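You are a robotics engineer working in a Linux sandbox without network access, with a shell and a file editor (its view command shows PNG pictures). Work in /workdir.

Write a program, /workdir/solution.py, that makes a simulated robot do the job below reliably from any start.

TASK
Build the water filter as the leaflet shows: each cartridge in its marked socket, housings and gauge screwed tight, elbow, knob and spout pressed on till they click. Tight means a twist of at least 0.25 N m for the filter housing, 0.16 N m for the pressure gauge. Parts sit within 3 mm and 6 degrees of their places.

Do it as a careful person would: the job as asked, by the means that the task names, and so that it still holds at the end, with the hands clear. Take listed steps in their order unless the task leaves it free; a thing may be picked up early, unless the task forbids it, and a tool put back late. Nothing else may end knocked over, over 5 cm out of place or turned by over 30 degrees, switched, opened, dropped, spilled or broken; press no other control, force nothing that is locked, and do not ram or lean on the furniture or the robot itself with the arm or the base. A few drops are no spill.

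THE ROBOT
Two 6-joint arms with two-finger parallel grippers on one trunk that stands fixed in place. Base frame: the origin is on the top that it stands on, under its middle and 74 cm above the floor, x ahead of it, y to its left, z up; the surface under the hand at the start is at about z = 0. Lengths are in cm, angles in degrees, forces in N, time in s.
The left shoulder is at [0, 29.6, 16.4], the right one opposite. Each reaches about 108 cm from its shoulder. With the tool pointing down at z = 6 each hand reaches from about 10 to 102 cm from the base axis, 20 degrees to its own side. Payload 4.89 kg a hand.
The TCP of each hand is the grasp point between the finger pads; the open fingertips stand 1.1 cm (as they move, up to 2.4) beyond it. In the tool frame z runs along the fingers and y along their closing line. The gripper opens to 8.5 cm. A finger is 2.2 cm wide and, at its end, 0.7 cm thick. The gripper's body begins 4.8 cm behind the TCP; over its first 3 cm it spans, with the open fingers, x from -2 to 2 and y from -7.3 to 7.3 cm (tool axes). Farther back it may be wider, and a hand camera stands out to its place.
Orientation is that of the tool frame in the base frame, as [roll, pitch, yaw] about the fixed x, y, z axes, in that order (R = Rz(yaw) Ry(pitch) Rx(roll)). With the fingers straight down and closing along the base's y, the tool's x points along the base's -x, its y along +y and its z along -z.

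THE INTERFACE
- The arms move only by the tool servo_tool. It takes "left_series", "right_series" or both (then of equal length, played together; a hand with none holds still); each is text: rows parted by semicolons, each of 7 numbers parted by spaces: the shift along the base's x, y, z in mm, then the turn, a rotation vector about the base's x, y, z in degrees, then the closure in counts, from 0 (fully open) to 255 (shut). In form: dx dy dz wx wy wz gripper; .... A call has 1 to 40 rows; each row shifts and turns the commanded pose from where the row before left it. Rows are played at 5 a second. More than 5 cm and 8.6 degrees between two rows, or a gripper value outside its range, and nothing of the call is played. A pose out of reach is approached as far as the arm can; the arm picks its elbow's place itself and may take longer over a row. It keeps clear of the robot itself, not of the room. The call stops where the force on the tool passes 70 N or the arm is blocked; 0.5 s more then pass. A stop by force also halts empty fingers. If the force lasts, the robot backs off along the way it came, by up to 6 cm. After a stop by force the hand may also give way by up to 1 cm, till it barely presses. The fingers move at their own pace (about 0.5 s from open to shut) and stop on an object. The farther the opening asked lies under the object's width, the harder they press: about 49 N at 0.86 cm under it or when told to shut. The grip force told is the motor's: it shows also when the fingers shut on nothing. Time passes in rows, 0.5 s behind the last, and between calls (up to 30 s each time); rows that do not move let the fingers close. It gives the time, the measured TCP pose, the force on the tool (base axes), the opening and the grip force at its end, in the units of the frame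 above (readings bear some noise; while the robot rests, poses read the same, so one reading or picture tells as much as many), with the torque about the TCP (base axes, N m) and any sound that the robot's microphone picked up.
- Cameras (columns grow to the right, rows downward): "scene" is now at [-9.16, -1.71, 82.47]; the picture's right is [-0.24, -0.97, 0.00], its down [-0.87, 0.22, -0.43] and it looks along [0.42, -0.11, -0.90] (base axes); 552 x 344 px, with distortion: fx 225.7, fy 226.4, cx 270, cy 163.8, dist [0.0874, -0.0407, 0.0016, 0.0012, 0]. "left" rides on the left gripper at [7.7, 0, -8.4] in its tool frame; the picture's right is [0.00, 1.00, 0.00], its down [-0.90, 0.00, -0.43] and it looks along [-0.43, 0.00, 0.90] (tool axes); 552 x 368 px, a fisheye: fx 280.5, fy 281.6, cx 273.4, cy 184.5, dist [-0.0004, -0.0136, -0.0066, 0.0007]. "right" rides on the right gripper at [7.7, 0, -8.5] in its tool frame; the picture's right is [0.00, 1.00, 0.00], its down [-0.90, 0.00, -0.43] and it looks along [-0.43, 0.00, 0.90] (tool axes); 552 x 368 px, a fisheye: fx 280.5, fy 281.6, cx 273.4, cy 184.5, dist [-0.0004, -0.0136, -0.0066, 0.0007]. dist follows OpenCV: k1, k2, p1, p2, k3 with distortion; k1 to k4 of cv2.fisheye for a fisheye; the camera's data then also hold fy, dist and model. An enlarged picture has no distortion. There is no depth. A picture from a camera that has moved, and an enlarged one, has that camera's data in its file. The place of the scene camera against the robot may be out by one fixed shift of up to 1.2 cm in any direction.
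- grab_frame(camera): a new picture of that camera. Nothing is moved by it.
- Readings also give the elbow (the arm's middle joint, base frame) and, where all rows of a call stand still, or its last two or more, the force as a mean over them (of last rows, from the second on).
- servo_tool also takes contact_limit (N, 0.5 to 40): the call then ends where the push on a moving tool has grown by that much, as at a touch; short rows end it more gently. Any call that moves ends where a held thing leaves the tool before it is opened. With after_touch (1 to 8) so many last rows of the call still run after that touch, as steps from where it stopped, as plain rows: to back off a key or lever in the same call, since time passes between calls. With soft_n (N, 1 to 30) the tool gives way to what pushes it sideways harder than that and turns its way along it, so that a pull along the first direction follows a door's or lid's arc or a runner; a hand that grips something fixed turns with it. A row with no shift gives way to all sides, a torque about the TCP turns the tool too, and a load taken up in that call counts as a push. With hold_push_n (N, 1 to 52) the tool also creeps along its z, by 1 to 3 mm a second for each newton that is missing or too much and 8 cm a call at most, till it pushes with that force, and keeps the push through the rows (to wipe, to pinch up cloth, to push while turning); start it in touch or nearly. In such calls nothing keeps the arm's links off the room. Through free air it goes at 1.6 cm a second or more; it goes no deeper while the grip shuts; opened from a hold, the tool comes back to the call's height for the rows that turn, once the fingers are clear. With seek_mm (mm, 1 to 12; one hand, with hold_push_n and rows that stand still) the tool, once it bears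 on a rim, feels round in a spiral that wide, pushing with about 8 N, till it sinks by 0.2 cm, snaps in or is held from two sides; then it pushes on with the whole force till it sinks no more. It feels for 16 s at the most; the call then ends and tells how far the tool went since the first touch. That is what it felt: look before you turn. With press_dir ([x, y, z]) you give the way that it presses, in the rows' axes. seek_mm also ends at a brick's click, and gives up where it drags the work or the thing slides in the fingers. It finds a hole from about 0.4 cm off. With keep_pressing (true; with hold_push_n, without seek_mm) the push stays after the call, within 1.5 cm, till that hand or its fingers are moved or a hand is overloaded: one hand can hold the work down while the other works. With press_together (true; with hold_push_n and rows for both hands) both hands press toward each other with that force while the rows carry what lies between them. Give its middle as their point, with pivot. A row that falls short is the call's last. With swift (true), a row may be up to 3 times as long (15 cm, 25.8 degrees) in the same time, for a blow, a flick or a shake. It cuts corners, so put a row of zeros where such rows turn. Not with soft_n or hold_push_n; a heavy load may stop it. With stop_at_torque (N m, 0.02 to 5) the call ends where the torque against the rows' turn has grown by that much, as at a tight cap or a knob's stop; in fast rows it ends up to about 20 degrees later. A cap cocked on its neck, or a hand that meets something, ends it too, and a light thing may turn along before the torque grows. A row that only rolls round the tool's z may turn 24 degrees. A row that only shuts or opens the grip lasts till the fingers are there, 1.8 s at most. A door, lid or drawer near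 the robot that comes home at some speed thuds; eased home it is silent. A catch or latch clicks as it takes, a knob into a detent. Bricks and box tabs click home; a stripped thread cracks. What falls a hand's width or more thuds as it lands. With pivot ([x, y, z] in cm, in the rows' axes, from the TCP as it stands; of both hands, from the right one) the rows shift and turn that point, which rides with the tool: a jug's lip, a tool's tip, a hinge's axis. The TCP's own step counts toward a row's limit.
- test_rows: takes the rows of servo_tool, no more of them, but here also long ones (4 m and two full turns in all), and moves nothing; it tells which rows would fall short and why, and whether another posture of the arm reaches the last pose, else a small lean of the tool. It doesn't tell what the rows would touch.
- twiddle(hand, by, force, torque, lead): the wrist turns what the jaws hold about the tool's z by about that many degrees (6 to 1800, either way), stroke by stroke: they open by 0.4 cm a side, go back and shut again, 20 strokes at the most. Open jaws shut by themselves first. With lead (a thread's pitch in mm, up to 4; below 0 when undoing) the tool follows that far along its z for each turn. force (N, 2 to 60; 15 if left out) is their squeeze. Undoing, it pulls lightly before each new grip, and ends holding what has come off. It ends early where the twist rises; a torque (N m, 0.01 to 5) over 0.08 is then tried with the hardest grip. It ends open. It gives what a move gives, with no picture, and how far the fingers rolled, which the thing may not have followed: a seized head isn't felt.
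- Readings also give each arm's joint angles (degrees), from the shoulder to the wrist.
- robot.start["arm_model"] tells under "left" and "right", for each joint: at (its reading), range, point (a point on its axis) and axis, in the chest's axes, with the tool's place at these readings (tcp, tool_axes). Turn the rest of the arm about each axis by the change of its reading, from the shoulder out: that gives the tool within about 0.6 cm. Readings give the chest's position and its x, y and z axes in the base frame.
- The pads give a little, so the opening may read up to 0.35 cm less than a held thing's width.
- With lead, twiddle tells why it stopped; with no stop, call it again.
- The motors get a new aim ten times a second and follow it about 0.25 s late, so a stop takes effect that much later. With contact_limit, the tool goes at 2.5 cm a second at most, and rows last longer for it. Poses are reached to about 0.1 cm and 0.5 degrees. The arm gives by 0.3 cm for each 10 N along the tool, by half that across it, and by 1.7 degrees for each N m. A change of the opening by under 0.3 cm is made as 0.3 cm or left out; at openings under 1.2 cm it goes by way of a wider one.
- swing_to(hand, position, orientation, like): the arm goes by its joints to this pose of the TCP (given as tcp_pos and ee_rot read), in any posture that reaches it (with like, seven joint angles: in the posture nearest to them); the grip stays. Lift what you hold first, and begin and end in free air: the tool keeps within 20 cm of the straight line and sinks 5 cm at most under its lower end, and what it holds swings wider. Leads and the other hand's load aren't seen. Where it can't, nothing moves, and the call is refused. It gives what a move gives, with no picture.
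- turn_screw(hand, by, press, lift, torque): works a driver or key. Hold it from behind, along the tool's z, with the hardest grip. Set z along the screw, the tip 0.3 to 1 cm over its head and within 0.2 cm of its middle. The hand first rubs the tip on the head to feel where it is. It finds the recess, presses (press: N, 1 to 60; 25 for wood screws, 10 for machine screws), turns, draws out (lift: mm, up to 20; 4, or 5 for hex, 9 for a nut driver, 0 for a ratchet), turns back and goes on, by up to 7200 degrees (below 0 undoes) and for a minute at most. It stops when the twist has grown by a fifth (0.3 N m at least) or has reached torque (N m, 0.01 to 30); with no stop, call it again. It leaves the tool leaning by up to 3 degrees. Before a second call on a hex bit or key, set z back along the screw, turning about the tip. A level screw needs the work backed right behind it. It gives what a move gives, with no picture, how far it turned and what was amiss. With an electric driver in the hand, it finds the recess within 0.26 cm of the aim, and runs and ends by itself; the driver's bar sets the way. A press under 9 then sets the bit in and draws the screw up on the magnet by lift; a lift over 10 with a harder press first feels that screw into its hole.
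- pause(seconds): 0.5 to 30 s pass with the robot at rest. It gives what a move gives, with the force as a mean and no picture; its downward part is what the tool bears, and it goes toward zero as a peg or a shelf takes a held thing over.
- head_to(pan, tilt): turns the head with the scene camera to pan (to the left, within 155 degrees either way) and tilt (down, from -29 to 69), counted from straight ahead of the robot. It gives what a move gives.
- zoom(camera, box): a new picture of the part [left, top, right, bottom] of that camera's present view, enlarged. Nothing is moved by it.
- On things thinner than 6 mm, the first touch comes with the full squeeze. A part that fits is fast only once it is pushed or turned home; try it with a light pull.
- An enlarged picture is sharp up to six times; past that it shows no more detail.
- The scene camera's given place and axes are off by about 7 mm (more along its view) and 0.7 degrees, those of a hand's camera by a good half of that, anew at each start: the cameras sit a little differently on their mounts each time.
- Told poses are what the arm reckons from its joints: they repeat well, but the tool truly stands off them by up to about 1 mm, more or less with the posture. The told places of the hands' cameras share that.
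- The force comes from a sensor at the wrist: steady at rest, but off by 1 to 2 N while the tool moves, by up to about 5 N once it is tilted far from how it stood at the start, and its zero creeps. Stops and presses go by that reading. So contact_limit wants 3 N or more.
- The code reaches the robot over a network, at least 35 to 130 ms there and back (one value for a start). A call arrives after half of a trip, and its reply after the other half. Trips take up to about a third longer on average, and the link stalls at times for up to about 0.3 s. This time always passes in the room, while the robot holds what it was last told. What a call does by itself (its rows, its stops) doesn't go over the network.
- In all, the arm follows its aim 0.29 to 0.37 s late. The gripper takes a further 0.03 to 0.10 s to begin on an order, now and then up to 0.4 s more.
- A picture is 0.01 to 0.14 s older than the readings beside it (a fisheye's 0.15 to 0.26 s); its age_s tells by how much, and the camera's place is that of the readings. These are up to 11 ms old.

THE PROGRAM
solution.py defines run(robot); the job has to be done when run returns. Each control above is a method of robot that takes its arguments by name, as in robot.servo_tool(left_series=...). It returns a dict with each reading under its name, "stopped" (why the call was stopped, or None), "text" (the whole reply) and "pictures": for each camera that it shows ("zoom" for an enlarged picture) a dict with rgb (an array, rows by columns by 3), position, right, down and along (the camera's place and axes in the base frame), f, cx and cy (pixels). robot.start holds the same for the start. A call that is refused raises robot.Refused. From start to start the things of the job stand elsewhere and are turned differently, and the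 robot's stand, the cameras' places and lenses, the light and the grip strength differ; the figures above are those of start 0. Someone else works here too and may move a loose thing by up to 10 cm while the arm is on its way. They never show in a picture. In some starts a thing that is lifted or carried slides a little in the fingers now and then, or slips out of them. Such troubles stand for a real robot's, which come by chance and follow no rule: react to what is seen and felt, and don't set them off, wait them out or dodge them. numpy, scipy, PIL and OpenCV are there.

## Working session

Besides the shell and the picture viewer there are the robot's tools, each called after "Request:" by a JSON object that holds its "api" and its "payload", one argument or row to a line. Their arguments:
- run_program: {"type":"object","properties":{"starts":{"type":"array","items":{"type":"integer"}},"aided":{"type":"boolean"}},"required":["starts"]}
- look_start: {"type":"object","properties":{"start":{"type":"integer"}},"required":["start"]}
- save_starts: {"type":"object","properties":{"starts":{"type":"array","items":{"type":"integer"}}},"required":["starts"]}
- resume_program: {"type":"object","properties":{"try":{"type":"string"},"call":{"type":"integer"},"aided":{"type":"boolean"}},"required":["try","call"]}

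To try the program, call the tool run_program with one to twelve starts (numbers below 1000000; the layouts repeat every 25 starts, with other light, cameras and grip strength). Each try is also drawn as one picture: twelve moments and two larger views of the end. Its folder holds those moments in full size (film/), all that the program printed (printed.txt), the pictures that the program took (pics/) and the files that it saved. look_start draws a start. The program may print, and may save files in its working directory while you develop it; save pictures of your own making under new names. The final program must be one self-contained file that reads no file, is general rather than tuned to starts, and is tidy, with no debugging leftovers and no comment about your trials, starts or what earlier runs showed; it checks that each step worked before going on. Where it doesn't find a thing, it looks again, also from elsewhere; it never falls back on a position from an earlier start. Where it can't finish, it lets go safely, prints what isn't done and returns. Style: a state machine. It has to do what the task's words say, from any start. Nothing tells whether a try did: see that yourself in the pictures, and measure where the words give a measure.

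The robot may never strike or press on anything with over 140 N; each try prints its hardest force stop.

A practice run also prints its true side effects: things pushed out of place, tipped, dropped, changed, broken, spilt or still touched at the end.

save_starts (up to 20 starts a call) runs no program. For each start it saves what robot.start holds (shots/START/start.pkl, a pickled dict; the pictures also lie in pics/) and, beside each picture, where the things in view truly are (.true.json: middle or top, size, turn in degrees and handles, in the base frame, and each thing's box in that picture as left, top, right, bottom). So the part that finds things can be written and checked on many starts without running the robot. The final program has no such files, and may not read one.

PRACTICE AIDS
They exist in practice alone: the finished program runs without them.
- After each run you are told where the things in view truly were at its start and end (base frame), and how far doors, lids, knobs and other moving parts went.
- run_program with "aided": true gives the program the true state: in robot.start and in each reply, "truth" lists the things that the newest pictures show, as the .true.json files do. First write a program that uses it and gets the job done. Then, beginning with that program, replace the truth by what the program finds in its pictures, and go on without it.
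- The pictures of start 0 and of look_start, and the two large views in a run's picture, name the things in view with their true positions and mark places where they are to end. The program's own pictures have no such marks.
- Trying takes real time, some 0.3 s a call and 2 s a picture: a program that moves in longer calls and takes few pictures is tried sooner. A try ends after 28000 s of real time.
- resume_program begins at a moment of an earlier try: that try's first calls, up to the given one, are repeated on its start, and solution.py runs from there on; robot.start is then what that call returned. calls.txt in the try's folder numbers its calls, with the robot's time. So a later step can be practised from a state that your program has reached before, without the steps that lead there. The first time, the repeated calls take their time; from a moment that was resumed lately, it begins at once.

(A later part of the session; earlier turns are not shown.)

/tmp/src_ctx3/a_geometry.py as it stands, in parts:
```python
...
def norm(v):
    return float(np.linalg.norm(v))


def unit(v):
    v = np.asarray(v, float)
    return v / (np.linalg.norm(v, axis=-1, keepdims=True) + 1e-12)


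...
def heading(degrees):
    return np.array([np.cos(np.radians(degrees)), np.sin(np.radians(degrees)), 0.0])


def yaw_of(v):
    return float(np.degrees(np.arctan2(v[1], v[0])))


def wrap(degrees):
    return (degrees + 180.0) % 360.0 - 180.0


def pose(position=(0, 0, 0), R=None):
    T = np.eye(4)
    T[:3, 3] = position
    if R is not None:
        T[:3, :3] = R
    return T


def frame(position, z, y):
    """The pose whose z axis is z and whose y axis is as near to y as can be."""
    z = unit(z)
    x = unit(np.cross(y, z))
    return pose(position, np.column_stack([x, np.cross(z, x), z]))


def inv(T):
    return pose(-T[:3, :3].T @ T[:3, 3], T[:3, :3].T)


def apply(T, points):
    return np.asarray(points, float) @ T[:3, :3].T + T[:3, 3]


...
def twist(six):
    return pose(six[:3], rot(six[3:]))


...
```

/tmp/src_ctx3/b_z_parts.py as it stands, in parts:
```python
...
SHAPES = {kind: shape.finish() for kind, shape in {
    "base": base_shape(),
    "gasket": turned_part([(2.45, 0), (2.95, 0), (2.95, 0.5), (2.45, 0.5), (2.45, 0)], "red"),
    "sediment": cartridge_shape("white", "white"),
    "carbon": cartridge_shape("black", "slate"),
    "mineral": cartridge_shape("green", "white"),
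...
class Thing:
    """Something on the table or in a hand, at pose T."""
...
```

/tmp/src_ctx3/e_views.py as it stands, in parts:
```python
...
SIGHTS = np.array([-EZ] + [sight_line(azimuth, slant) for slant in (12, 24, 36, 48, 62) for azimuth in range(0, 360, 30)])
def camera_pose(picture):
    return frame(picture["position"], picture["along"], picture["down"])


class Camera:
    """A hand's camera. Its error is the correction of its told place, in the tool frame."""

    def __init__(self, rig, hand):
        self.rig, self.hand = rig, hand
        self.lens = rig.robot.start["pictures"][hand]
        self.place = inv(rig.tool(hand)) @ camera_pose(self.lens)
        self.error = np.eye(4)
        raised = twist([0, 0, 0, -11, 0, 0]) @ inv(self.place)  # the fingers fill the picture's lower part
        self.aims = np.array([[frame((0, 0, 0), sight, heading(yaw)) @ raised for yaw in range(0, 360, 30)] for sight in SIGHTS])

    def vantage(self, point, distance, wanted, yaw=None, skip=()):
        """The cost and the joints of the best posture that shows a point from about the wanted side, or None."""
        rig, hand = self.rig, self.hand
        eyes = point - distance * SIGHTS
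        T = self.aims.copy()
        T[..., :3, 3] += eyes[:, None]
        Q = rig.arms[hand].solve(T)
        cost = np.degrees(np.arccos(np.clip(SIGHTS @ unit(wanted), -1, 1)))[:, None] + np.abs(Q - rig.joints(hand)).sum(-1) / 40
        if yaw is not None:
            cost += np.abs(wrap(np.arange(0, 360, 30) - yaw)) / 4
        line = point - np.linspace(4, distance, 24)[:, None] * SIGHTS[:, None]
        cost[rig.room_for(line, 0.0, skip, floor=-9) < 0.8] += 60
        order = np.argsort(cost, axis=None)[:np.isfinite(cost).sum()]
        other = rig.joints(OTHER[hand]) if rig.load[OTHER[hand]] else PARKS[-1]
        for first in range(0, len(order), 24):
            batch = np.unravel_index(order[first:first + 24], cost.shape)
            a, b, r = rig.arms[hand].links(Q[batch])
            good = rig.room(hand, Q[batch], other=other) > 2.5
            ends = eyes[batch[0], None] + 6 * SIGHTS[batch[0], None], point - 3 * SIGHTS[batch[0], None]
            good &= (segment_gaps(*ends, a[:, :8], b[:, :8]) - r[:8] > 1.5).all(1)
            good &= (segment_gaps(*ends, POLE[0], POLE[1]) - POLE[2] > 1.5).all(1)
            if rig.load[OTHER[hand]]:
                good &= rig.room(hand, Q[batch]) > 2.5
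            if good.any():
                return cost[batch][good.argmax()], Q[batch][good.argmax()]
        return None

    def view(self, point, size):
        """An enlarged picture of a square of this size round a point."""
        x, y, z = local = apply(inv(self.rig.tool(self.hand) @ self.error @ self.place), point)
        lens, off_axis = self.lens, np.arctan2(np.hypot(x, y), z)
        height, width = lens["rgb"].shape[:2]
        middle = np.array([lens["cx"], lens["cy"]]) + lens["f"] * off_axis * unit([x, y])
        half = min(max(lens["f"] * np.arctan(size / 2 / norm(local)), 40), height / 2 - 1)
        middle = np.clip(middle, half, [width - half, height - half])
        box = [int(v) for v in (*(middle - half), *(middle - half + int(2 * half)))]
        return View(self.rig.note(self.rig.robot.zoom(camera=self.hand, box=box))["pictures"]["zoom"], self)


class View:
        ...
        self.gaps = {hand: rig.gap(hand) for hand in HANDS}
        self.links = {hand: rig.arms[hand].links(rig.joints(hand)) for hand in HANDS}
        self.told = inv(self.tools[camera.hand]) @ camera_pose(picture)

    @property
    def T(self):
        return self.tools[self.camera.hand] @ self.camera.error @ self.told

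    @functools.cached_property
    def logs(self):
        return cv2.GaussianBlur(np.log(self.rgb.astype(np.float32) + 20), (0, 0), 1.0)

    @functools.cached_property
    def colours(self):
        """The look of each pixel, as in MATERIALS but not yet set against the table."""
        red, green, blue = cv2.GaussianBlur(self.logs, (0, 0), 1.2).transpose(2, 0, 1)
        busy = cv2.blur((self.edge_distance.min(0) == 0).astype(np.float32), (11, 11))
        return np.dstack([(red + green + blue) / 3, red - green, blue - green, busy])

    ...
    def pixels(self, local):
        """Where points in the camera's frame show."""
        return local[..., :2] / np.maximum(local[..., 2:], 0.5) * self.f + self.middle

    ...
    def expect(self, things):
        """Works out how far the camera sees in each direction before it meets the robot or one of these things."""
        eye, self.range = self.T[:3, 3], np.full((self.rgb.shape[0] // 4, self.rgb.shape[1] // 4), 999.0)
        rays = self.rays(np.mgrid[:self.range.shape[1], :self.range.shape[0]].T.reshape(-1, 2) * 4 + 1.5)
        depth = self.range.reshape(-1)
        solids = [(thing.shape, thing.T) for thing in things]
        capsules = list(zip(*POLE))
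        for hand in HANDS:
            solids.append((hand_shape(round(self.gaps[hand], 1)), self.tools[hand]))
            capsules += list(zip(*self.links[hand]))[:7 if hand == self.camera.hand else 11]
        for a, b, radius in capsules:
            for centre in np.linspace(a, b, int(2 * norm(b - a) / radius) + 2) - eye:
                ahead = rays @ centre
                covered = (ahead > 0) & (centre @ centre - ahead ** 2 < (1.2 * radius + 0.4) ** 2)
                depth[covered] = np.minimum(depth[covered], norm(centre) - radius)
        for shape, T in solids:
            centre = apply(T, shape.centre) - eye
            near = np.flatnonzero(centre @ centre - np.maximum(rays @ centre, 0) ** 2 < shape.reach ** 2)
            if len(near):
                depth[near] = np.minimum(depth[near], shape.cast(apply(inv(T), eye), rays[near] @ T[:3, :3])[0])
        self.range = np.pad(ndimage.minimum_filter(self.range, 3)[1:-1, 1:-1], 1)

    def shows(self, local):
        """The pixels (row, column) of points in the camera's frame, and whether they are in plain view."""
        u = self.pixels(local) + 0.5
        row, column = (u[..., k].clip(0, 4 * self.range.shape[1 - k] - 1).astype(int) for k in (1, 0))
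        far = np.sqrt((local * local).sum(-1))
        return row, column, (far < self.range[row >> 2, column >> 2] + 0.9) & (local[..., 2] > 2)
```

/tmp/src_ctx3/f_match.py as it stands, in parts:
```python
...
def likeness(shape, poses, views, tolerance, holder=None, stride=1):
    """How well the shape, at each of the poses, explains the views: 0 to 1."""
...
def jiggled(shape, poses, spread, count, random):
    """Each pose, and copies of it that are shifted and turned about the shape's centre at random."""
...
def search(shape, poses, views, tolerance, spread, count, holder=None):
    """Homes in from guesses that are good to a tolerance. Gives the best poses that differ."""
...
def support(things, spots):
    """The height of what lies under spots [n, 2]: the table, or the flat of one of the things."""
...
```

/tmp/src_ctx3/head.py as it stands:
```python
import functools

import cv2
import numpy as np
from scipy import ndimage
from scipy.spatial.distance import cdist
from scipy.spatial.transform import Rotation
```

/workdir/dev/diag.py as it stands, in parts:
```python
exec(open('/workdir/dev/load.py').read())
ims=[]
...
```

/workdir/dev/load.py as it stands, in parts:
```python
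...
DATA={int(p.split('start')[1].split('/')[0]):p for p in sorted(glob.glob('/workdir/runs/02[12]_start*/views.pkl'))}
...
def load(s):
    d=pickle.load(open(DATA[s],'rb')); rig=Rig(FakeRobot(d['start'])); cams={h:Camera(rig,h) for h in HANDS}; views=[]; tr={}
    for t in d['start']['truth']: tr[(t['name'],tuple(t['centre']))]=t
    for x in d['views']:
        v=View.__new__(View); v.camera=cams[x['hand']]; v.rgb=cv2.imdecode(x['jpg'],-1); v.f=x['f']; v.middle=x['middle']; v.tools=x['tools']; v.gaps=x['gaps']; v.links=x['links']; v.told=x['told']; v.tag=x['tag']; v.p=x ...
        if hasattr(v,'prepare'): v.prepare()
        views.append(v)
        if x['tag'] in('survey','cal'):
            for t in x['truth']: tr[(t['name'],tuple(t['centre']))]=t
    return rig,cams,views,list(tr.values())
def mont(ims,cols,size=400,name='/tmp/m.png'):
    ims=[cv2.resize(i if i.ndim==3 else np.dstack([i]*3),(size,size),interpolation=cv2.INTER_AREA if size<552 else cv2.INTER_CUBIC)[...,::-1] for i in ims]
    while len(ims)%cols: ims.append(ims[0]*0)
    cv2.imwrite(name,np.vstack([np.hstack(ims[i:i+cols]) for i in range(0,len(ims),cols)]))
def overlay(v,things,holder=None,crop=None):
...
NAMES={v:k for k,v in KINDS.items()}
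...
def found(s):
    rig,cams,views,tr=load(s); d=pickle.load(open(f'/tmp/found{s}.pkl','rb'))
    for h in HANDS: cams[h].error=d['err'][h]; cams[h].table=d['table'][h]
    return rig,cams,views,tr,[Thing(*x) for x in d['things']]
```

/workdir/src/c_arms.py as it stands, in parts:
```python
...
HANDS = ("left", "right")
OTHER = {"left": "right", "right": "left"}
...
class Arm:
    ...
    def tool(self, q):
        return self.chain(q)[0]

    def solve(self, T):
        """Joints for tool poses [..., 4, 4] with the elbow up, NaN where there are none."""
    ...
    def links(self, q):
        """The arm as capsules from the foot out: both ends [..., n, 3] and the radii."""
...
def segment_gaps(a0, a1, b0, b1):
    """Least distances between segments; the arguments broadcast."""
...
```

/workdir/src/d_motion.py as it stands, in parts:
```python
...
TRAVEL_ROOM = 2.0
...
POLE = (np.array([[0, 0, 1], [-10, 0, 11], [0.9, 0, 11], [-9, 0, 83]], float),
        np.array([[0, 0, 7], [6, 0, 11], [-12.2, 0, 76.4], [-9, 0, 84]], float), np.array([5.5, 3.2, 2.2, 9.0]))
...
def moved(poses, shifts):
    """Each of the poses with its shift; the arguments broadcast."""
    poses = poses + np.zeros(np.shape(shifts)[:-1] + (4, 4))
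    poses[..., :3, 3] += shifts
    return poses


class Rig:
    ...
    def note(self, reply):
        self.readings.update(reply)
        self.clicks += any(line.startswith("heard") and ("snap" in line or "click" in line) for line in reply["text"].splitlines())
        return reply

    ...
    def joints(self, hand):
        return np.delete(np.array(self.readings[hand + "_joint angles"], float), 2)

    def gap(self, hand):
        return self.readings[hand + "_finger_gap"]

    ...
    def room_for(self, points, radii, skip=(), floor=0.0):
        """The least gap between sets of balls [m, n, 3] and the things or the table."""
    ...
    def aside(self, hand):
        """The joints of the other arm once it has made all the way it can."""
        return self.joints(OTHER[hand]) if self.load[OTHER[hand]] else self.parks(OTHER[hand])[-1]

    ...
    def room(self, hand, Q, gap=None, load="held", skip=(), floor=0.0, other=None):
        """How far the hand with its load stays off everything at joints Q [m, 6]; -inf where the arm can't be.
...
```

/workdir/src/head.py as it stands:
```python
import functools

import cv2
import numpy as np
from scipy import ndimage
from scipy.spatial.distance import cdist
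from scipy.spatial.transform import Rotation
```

```bash
cd /workdir && python3 - <<'E'
p='/workdir/src/e_views.py'; s=open(p).read()
a=s.index('class Camera:'); b=s.index('    @functools.cached_property\n    def logs')
new='''class Camera:
    """A camera. Its error is the correction of its told place, in the frame of what carries it."""

    def __init__(self, rig, name):
        self.rig, self.name = rig, name
        self.lens = rig.robot.start["pictures"][name]
        self.place = inv(self.carrier()) @ camera_pose(self.lens)
        self.error = np.eye(4)
        self.table = np.zeros(4)  # how the table looks to it

    def carrier(self):
        return np.eye(4)

    def view(self, point, size):
        """An enlarged picture of a square of this size round a point."""
        x, y, z = local = apply(inv(self.carrier() @ self.error @ self.place), point)
        lens, off_axis = self.lens, np.arctan2(np.hypot(x, y), z)
        height, width = lens["rgb"].shape[:2]
        middle = np.array([lens["cx"], lens["cy"]]) + lens["f"] * off_axis * unit([x, y])
        half = min(max(lens["f"] * np.arctan(size / 2 / norm(local)), 40), height / 2 - 1)
        middle = np.clip(middle, half, [width - half, height - half])
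        box = [int(v) for v in (*(middle - half), *(middle - half + int(2 * half)))]
        return View(self.rig.note(self.rig.robot.zoom(camera=self.name, box=box))["pictures"]["zoom"], self)

    def learn_table(self, views):
        """Takes the look of the table from the views, of which it fills the most."""
        spots = np.mgrid[-4:60:2, -50:51:2, :1].reshape(3, -1).T
        looks = []
        for view in views:
            view.expect(self.rig.things)
            row, column, seen = view.shows(apply(inv(view.T), spots))
            looks.append(view.colours[row, column][seen])
        if sum(map(len, looks)) > 20:
            self.table = np.median(np.vstack(looks), 0)


class HeadCamera(Camera):
    def face(self, point):
        x, y, z = point - self.place[:3, 3]
        self.rig.note(self.rig.robot.head_to(pan=yaw_of([x, y]), tilt=min(yaw_of([np.hypot(x, y), -z]), 68.0)))
        self.place = camera_pose(self.rig.note(self.rig.robot.grab_frame(camera=self.name))["pictures"][self.name])


class HandCamera(Camera):
    def __init__(self, rig, hand):
        super().__init__(rig, hand)
        raised = twist([0, 0, 0, -11, 0, 0]) @ inv(self.place)  # the fingers fill the picture's lower part
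        self.aims = np.array([[frame((0, 0, 0), sight, heading(yaw)) @ raised for yaw in range(0, 360, 30)] for sight in SIGHTS])

    def carrier(self):
        return self.rig.tool(self.name)

    def vantage(self, point, distance, wanted, yaw=None, skip=(), others=None):
        """The cost and the joints of the best posture that shows a point from about a wanted side, or None.

        It keeps clear of the other arm at all the joints given as others."""
        rig, hand = self.rig, self.name
        others = [rig.aside(hand)] if others is None else others
        eyes = point - distance * SIGHTS
        Q = rig.arms[hand].solve(moved(self.aims, eyes[:, None]))
        cost = np.degrees(np.arccos(np.clip(SIGHTS @ unit(np.atleast_2d(wanted)).T, -1, 1))).min(1)
        line = point - np.linspace(3, distance, 30)[:, None] * SIGHTS[:, None]
        cost += 60 * (rig.room_for(line, 0.0, skip, floor=-9) < 0.8)
        a, b, r = rig.arms[OTHER[hand]].links(others[0])
        for ends, radii in (((a[:13], b[:13]), r[:13]), (POLE[:2], POLE[2])):
            cost += 60 * (segment_gaps(eyes[:, None], line[:, :1], *ends) - radii < 1).any(1)
        cost = cost[:, None] + np.abs(Q - rig.joints(hand)).sum(-1) / 40
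        if yaw is not None:
            cost += np.abs(wrap(np.arange(0, 360, 30) - yaw)) / 4
        order = np.argsort(cost, axis=None)[:np.isfinite(cost).sum()]
        for first in range(0, len(order), 24):
            batch = np.unravel_index(order[first:first + 24], cost.shape)
            a, b, r = rig.arms[hand].links(Q[batch])
            ends = eyes[batch[0], None] + 6 * SIGHTS[batch[0], None], line[batch[0], :1]
            good = (segment_gaps(*ends, a[:, :8], b[:, :8]) - r[:8] > 1.5).all(1)
            for other in others:
                good &= rig.room(hand, Q[batch], floor=rig.floor, other=other) > TRAVEL_ROOM + 0.5
            if good.any():
                return cost[batch][good.argmax()], Q[batch][good.argmax()]
        return None


class View:
    """A picture without distortion, and how the robot stood when it was taken."""

    def __init__(self, picture, camera):
        rig = camera.rig
        self.camera, self.rgb = camera, picture["rgb"]
        self.f, self.middle = picture["f"], np.array([picture["cx"], picture["cy"]])
        self.tools = {hand: rig.tool(hand) for hand in HANDS}
        self.gaps = {hand: rig.gap(hand) for hand in HANDS}
        self.links = {hand: rig.arms[hand].links(rig.joints(hand)) for hand in HANDS}
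        self.carrier = camera.carrier()
        self.told = inv(self.carrier) @ camera_pose(picture)

    @property
    def T(self):
        return self.carrier @ self.camera.error @ self.told

'''
s=s[:a]+new+s[b:]
s=s.replace("hand == self.camera.hand","hand == self.camera.name")
open(p,'w').write(s)
p='/workdir/dev/load.py'; s=open(p).read()
s=s.replace("cams={h:Camera(rig,h)","cams={h:HandCamera(rig,h)").replace("v.tag=x['tag'];","v.carrier=v.tools[x['hand']]; v.tag=x['tag'];")
open(p,'w').write(s)
E
cat > /tmp/cl.py <<'E'
exec(open('/workdir/dev/load.py').read())
import sys
def track(thing,views,tol,slack):
    shape=thing.shape; turn=np.degrees(tol/shape.reach); spread=[tol,tol,.5*tol,.3*turn,.3*turn,turn]
    g=jiggled(shape,thing.T[None],spread,300,np.random.default_rng(0))[0]
    P=search(shape,g,views,tol*.6,np.array(spread)*.6,2)
    P=np.array([fit(shape,T,views,slack,.15) for T in [thing.T,*P]]); sc=likeness(shape,P,views,.06+.01*shape.reach); return sc.max(),P[sc.argmax()]
for s in map(int,sys.argv[1:]):
    rig,cams,views,tr,things=found(s); log=[]; ims=[]
    V=[v for v in views if v.tag.startswith('close')]
    for k in range(len(V)-1):
        a,b=V[k:k+2]
        if norm(a.p-b.p)>.01: continue
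        th=min(things,key=lambda t:norm(t.centre-a.p))
        if norm(th.centre-a.p)>2 or th.kind=='board': continue
        for v in (a,b): v.expect([t for t in things if t is not th])
        t0=time.time(); out=[]
        for vs in ([a],[b],[a,b]):
            sc,T=track(th,vs,.6,[1,1,.3,3,3,5]); out.append((sc,T))
        c=[apply(T,th.shape.centre) for _,T in out]; t=min([t for t in b.truth if t['name']==NAMES[th.kind]],key=lambda t:norm(t['centre']-c[2]))
        print(s,th.kind,[round(x[0],2).item() for x in out],'err',(c[2]-t['centre']).round(2),'single',[round(norm(x-c[2]),2) for x in c[:2]],'axis',T[:3,2].round(2),'%.1fs'%(time.time()-t0))
        ims.append(overlay(b,[Thing(th.kind,T)],crop=1.3))
mont(ims,5,330)
E
export OMP_NUM_THREADS=1 OPENBLAS_NUM_THREADS=1; python3 /tmp/cl.py 13 0
```

```text
13 knob [0.76, 0.74, 0.81] err [-0.06 -0.04 -0.1 ] single [0.19, 0.27] axis [-0.01 -0.    1.  ] 0.6s
13 housing [0.73, 0.71, 0.79] err [0.02 0.07 0.03] single [0.03, 0.26] axis [-0.73 -0.68 -0.01] 0.7s
13 elbow [0.63, 0.7, 0.73] err [-0.08  0.05 -0.04] single [0.2, 0.28] axis [-0.98 -0.17  0.01] 0.6s
13 housing [0.69, 0.7, 0.74] err [ 0.01 -0.05  0.13] single [0.06, 0.08] axis [-1.   -0.02 -0.  ] 0.6s
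13 housing [0.72, 0.71, 0.78] err [ 0.   -0.1  -0.07] single [0.09, 0.11] axis [ 0.94 -0.35 -0.02] 0.7s
13 spout [0.68, 0.67, 0.66] err [ 0.04 -0.   -0.02] single [0.06, 0.62] axis [-0.56 -0.83 -0.06] 0.6s
13 mineral [0.7, 0.73, 0.72] err [ 0.   -0.16 -0.28] single [0.65, 0.62] axis [0. 0. 1.] 0.6s
13 strainer [0.77, 0.79, 0.66] err [ 0.29  0.05 -0.69] single [0.44, 0.4] axis [0.   0.01 1.  ] 0.7s
13 gauge [0.75, 0.75, 0.67] err [-0.11  0.01  0.16] single [0.87, 0.77] axis [0.   0.07 1.  ] 0.6s
13 sediment [0.58, 0.63, 0.65] err [-0.05 -0.17 -0.03] single [0.37, 0.39] axis [ 0.02 -0.01  1.  ] 0.5s
13 gasket [0.74, 0.72, 0.77] err [-0.13 -0.11 -0.07] single [0.12, 0.05] axis [-0.01  0.01  1.  ] 0.6s
13 carbon [0.78, 0.74, 0.79] err [-0.08 -0.09  0.03] single [0.24, 0.36] axis [ 0.   -0.02  1.  ] 0.6s
13 gasket [0.73, 0.71, 0.79] err [-0.16 -0.12  0.07] single [0.3, 0.16] axis [-0.03 -0.01  1.  ] 0.6s
13 gasket [0.72, 0.68, 0.73] err [-0.19 -0.08 -0.07] single [0.14, 0.18] axis [-0.01 -0.01  1.  ] 0.7s
0 housing [0.68, 0.74, 0.75] err [ 0.03 -0.08  0.14] single [0.21, 0.06] axis [-0.36 -0.93 -0.01] 0.6s
0 housing [0.7, 0.69, 0.75] err [ 0.03  0.02 -0.2 ] single [0.12, 0.17] axis [-0. -0.  1.] 0.6s
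0 knob [0.77, 0.79, 0.84] err [ 0.   -0.13  0.  ] single [0.16, 0.02] axis [ 0. -0.  1.] 0.6s
0 spout [0.7, 0.7, 0.77] err [ 0.03  0.07 -0.17] single [0.02, 0.64] axis [-0.3  -0.95 -0.08] 0.6s
0 housing [0.74, 0.69, 0.76] err [-0.04 -0.06 -0.07] single [0.05, 0.35] axis [-0.77  0.63 -0.01] 0.5s
0 gauge [0.79, 0.75, 0.76] err [ 0.04 -0.07  0.2 ] single [0.49, 0.82] axis [0.03 0.03 1.  ] 0.5s
0 elbow [0.71, 0.75, 0.71] err [ 0.09 -0.05 -0.09] single [0.65, 0.54] axis [-0.12  0.99  0.05] 0.5s
0 sediment [0.78, 0.78, 0.81] err [ 0.08 -0.06 -0.07] single [0.36, 0.4] axis [0. 0. 1.] 0.6s
0 strainer [0.82, 0.82, 0.87] err [ 0.02 -0.04 -0.11] single [0.44, 0.16] axis [-0.01  0.    1.  ] 0.6s
0 carbon [0.73, 0.79, 0.78] err [-0.06 -0.19  0.01] single [0.34, 0.14] axis [-0. -0.  1.] 0.6s
0 gasket [0.67, 0.72, 0.72] err [-0.06 -0.16 -0.03] single [0.06, 0.15] axis [ 0.01 -0.01  1.  ] 0.5s
0 mineral [0.76, 0.78, 0.83] err [-0.13 -0.21 -0.04] single [0.27, 0.22] axis [-0. -0.  1.] 0.5s
0 gasket [0.69, 0.66, 0.74] err [ 0.02 -0.21 -0.04] single [0.09, 0.05] axis [0.01 0.03 1.  ] 0.5s
0 gasket [0.68, 0.7, 0.75] err [-0.03 -0.23 -0.06] single [0.14, 0.04] axis [-0.01  0.01  1.  ] 0.5s
```

View /tmp/m.png

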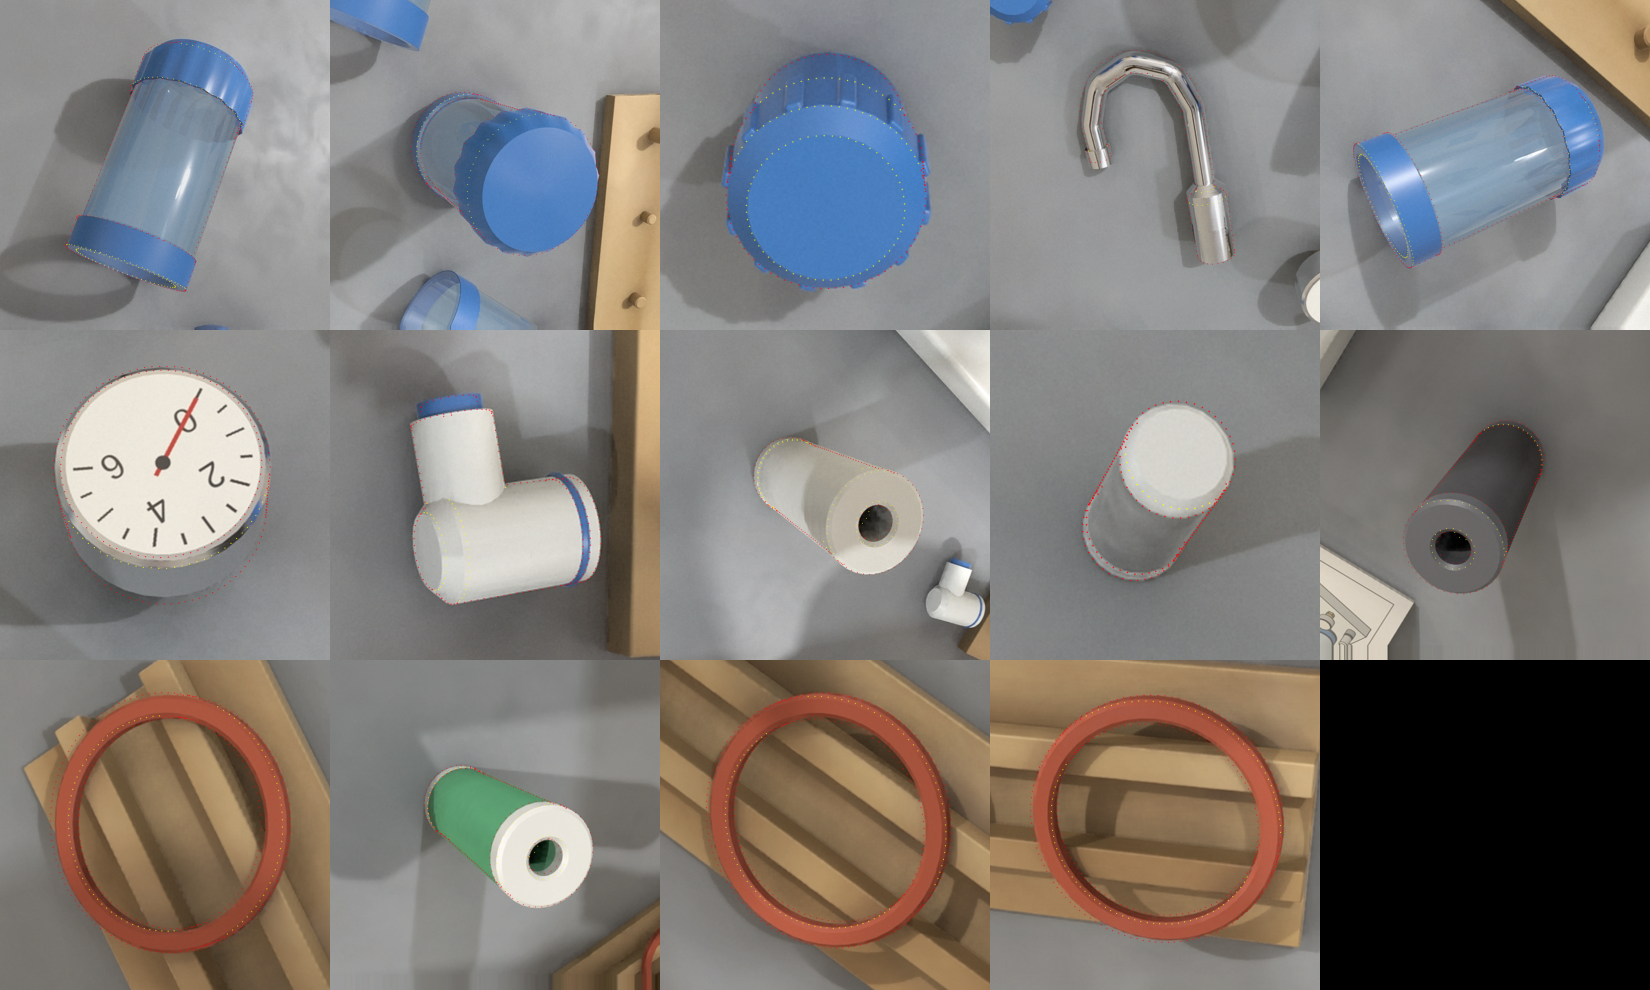

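```bash
cd /workdir && cat > /tmp/prof.py <<'E'
exec(open('/workdir/dev/load.py').read())
import sys
# average radial-edge energy over (r,z): a circle that exists shows as a peak
acc={}
for s in DATA:
    rig,cams,views,tr,things=found(s)
    V=[v for v in views if v.tag.startswith('close')]
    for k in range(len(V)-1):
        a,b=V[k:k+2]
        if norm(a.p-b.p)>.01: continue
        th=min(things,key=lambda t:norm(t.centre-a.p))
        if norm(th.centre-a.p)>1 or th.kind not in('housing','strainer','gauge','knob','mineral','carbon','gasket'): continue
        for v in (a,b): v.expect([t for t in things if t is not th])
        T=th.T.copy()
        if T[2,2]>.9:
            T=pose([T[0,3],T[1,3],support([t for t in things if t is not th],T[None,:2,3])[0]]); sl=[1,1,.1,.1,.1,.1]
        else: sl=[1,1,.2,3,3,5]
        for v in (a,b):
            Tv=fit(th.shape,T,[v],sl,.3)
            if likeness(th.shape,Tv[None],[v],.08)[0]<.55: continue
            C=inv(v.T)@Tv; eye=inv(C)[:3,3]; R=th.shape.skin[:,0].max()+.3; H=th.shape.skin[:,2].max()
            r=np.arange(0,R,.02); z=np.arange(-.4,H+.4,.02); az=np.arctan2(eye[1],eye[0])
            E=0
            for da in np.radians(np.arange(-100,101,10)):
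                P=np.stack([np.cos(az+da)*r[None]+0*z[:,None],np.sin(az+da)*r[None]+0*z[:,None],z[:,None]+0*r[None]],-1)
                u=v.pixels(apply(C,P)).astype(np.float32); t=v.pixels(apply(C,P+.01*np.array([-np.sin(az+da),np.cos(az+da),0])))-u; n=unit(t[...,::-1]*[1,-1]).astype(np.float32)
                E=E+np.linalg.norm(cv2.remap(v.logs,u+n,None,1,borderMode=1)-cv2.remap(v.logs,u-n,None,1,borderMode=1),axis=2).clip(0,.12)
            acc.setdefault(th.kind,[]).append(E)
ims=[]
for k,L in acc.items():
    E=np.mean(L,0); E=(E-E.min())/(E.max()-E.min()); im=cv2.applyColorMap((E*255).astype(np.uint8),cv2.COLORMAP_VIRIDIS)
    S=2 if E.shape[0]>400 else 4
    im=cv2.resize(im,None,fx=S,fy=S)
    for c,a,r in SHAPES[k].circles: cv2.circle(im,(int(r/.02*S),int((c[2]+.4)/.02*S)),3,(0,0,255),1)
    pk=np.argwhere((ndimage.maximum_filter(E,9)==E)&(E>.5)); print(k,len(L),[(round(j*.02,2).item(),round(i*.02-.4,2).item(),round(E[i,j].item(),2)) for i,j in pk])
    ims.append(np.pad(im[::-1],((0,1160-len(im)),(0,6),(0,0))))
cv2.imwrite('/tmp/m.png',cv2.resize(np.hstack(ims),None,fx=.7,fy=.7,interpolation=cv2.INTER_AREA))
E
export OMP_NUM_THREADS=1 OPENBLAS_NUM_THREADS=1; time python3 /tmp/prof.py
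```

```text
housing 64 [(2.96, 0.0, 1.0), (2.96, 1.42, 0.99), (2.84, 8.18, 0.94), (2.42, 10.54, 0.89)]
knob 21 [(1.2, -0.02, 0.96), (1.22, 0.08, 0.96), (1.44, 1.66, 0.68), (1.4, 2.54, 1.0), (1.1, 2.84, 0.82)]
gauge 20 [(1.72, 0.66, 0.52), (1.9, 1.22, 0.71), (1.6, 1.94, 0.59), (1.8, 2.44, 0.78), (1.84, 2.56, 0.8), (0.02, 2.68, 0.9), (1.9, 2.72, 0.86), (1.72, 2.92, 0.88), (0.14, 3.0, 1.0), (1.8, 3.18, 0.83), (0.0, 3.22, 0.84)]
strainer 21 [(0.62, 0.18, 0.99), (0.6, 0.38, 0.88), (0.0, 0.94, 0.68), (0.6, 2.32, 1.0), (0.5, 2.62, 0.68), (0.58, 2.8, 0.63)]
carbon 22 [(1.84, 0.38, 0.94), (1.84, 1.0, 0.98), (1.84, 2.66, 0.53), (1.84, 3.1, 0.53), (1.84, 3.38, 0.52), (1.84, 3.6, 0.52), (1.84, 4.02, 0.53), (1.84, 4.32, 0.53), (1.84, 4.5, 0.52), (1.84, 4.82, 0.53), (1.84, 5.0, 0.53), (1.84, 5.22, 0.53), (1.84, 5.5, 0.54), (1.84, 5.7, 0.53), (1.84, 6.12, 0.53), (1.84, 6.34, 0.52), (1.84, 6.56, 0.51), (1.84, 6.8, 0.5), (1.84, 6.96, 0.51), (1.46, 8.54, 0.5), (0.08, 8.76, 0.92), (1.8, 9.32, 0.92), (1.84, 9.48, 0.91), (0.6, 9.78, 1.0), (0.6, 9.8, 1.0), (0.6, 9.82, 1.0), (0.6, 9.84, 1.0), (0.62, 9.84, 1.0), (0.62, 9.86, 1.0), (0.62, 9.88, 1.0), (0.62, 9.9, 1.0), (0.62, 9.92, 1.0), (0.62, 9.94, 1.0), (1.82, 9.96, 0.81), (1.66, 10.06, 0.75), (0.78, 10.1, 0.92), (0.04, 10.16, 0.52), (1.74, 10.28, 0.68)]
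gasket 63 [(2.98, 0.22, 1.0), (2.46, 0.38, 1.0), (2.96, 0.4, 0.99), (2.92, 0.72, 0.73)]
mineral 20 [(1.84, 0.32, 0.94), (1.84, 1.12, 0.97), (1.84, 2.96, 0.54), (1.84, 3.36, 0.54), (1.84, 3.78, 0.54), (1.84, 4.2, 0.52), (1.84, 4.72, 0.51), (1.84, 5.0, 0.51), (0.02, 5.38, 0.71), (1.84, 5.84, 0.5), (1.84, 6.14, 0.51), (0.46, 6.26, 0.51), (0.54, 6.44, 0.52), (1.86, 6.44, 0.5), (0.76, 6.9, 0.51), (1.84, 6.98, 0.52), (1.84, 7.38, 0.51), (0.06, 8.78, 0.98), (1.8, 9.28, 0.91), (1.84, 9.52, 0.95), (0.0, 9.62, 0.56), (0.56, 9.7, 1.0), (0.58, 9.74, 1.0), (0.58, 9.76, 1.0), (0.58, 9.78, 1.0), (0.6, 9.78, 1.0), (0.58, 9.8, 1.0), (0.6, 9.8, 1.0), (0.58, 9.82, 1.0), (0.6, 9.82, 1.0), (0.62, 9.82, 1.0), (0.6, 9.84, 1.0), (0.62, 9.84, 1.0), (0.6, 9.86, 1.0), (0.62, 9.86, 1.0), (0.6, 9.88, 1.0), (0.62, 9.88, 1.0), (0.64, 9.88, 1.0), (0.6, 9.9, 1.0), (0.62, 9.9, 1.0), (0.64, 9.9, 1.0), (0.0, 9.92, 0.58), (0.6, 9.92, 1.0), (0.62, 9.92, 1.0), (0.64, 9.92, 1.0), (2.02, 9.92, 0.55), (0.6, 9.94, 1.0), (0.62, 9.94, 1.0), (1.82, 9.94, 0.94), (0.6, 9.96, 1.0), (0.62, 9.96, 1.0), (0.62, 9.98, 1.0), (0.2, 10.0, 0.56), (0.62, 10.0, 1.0), (0.62, 10.02, 1.0), (1.68, 10.1, 0.67), (0.4, 10.2, 0.6), (0.76, 10.28, 0.83), (1.76, 10.3, 0.63), (0.26, 10.36, 0.62), (0.0, 10.38, 0.8)]
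real	1m9.434s
user	1m6.483s
sys	0m1.010s
```

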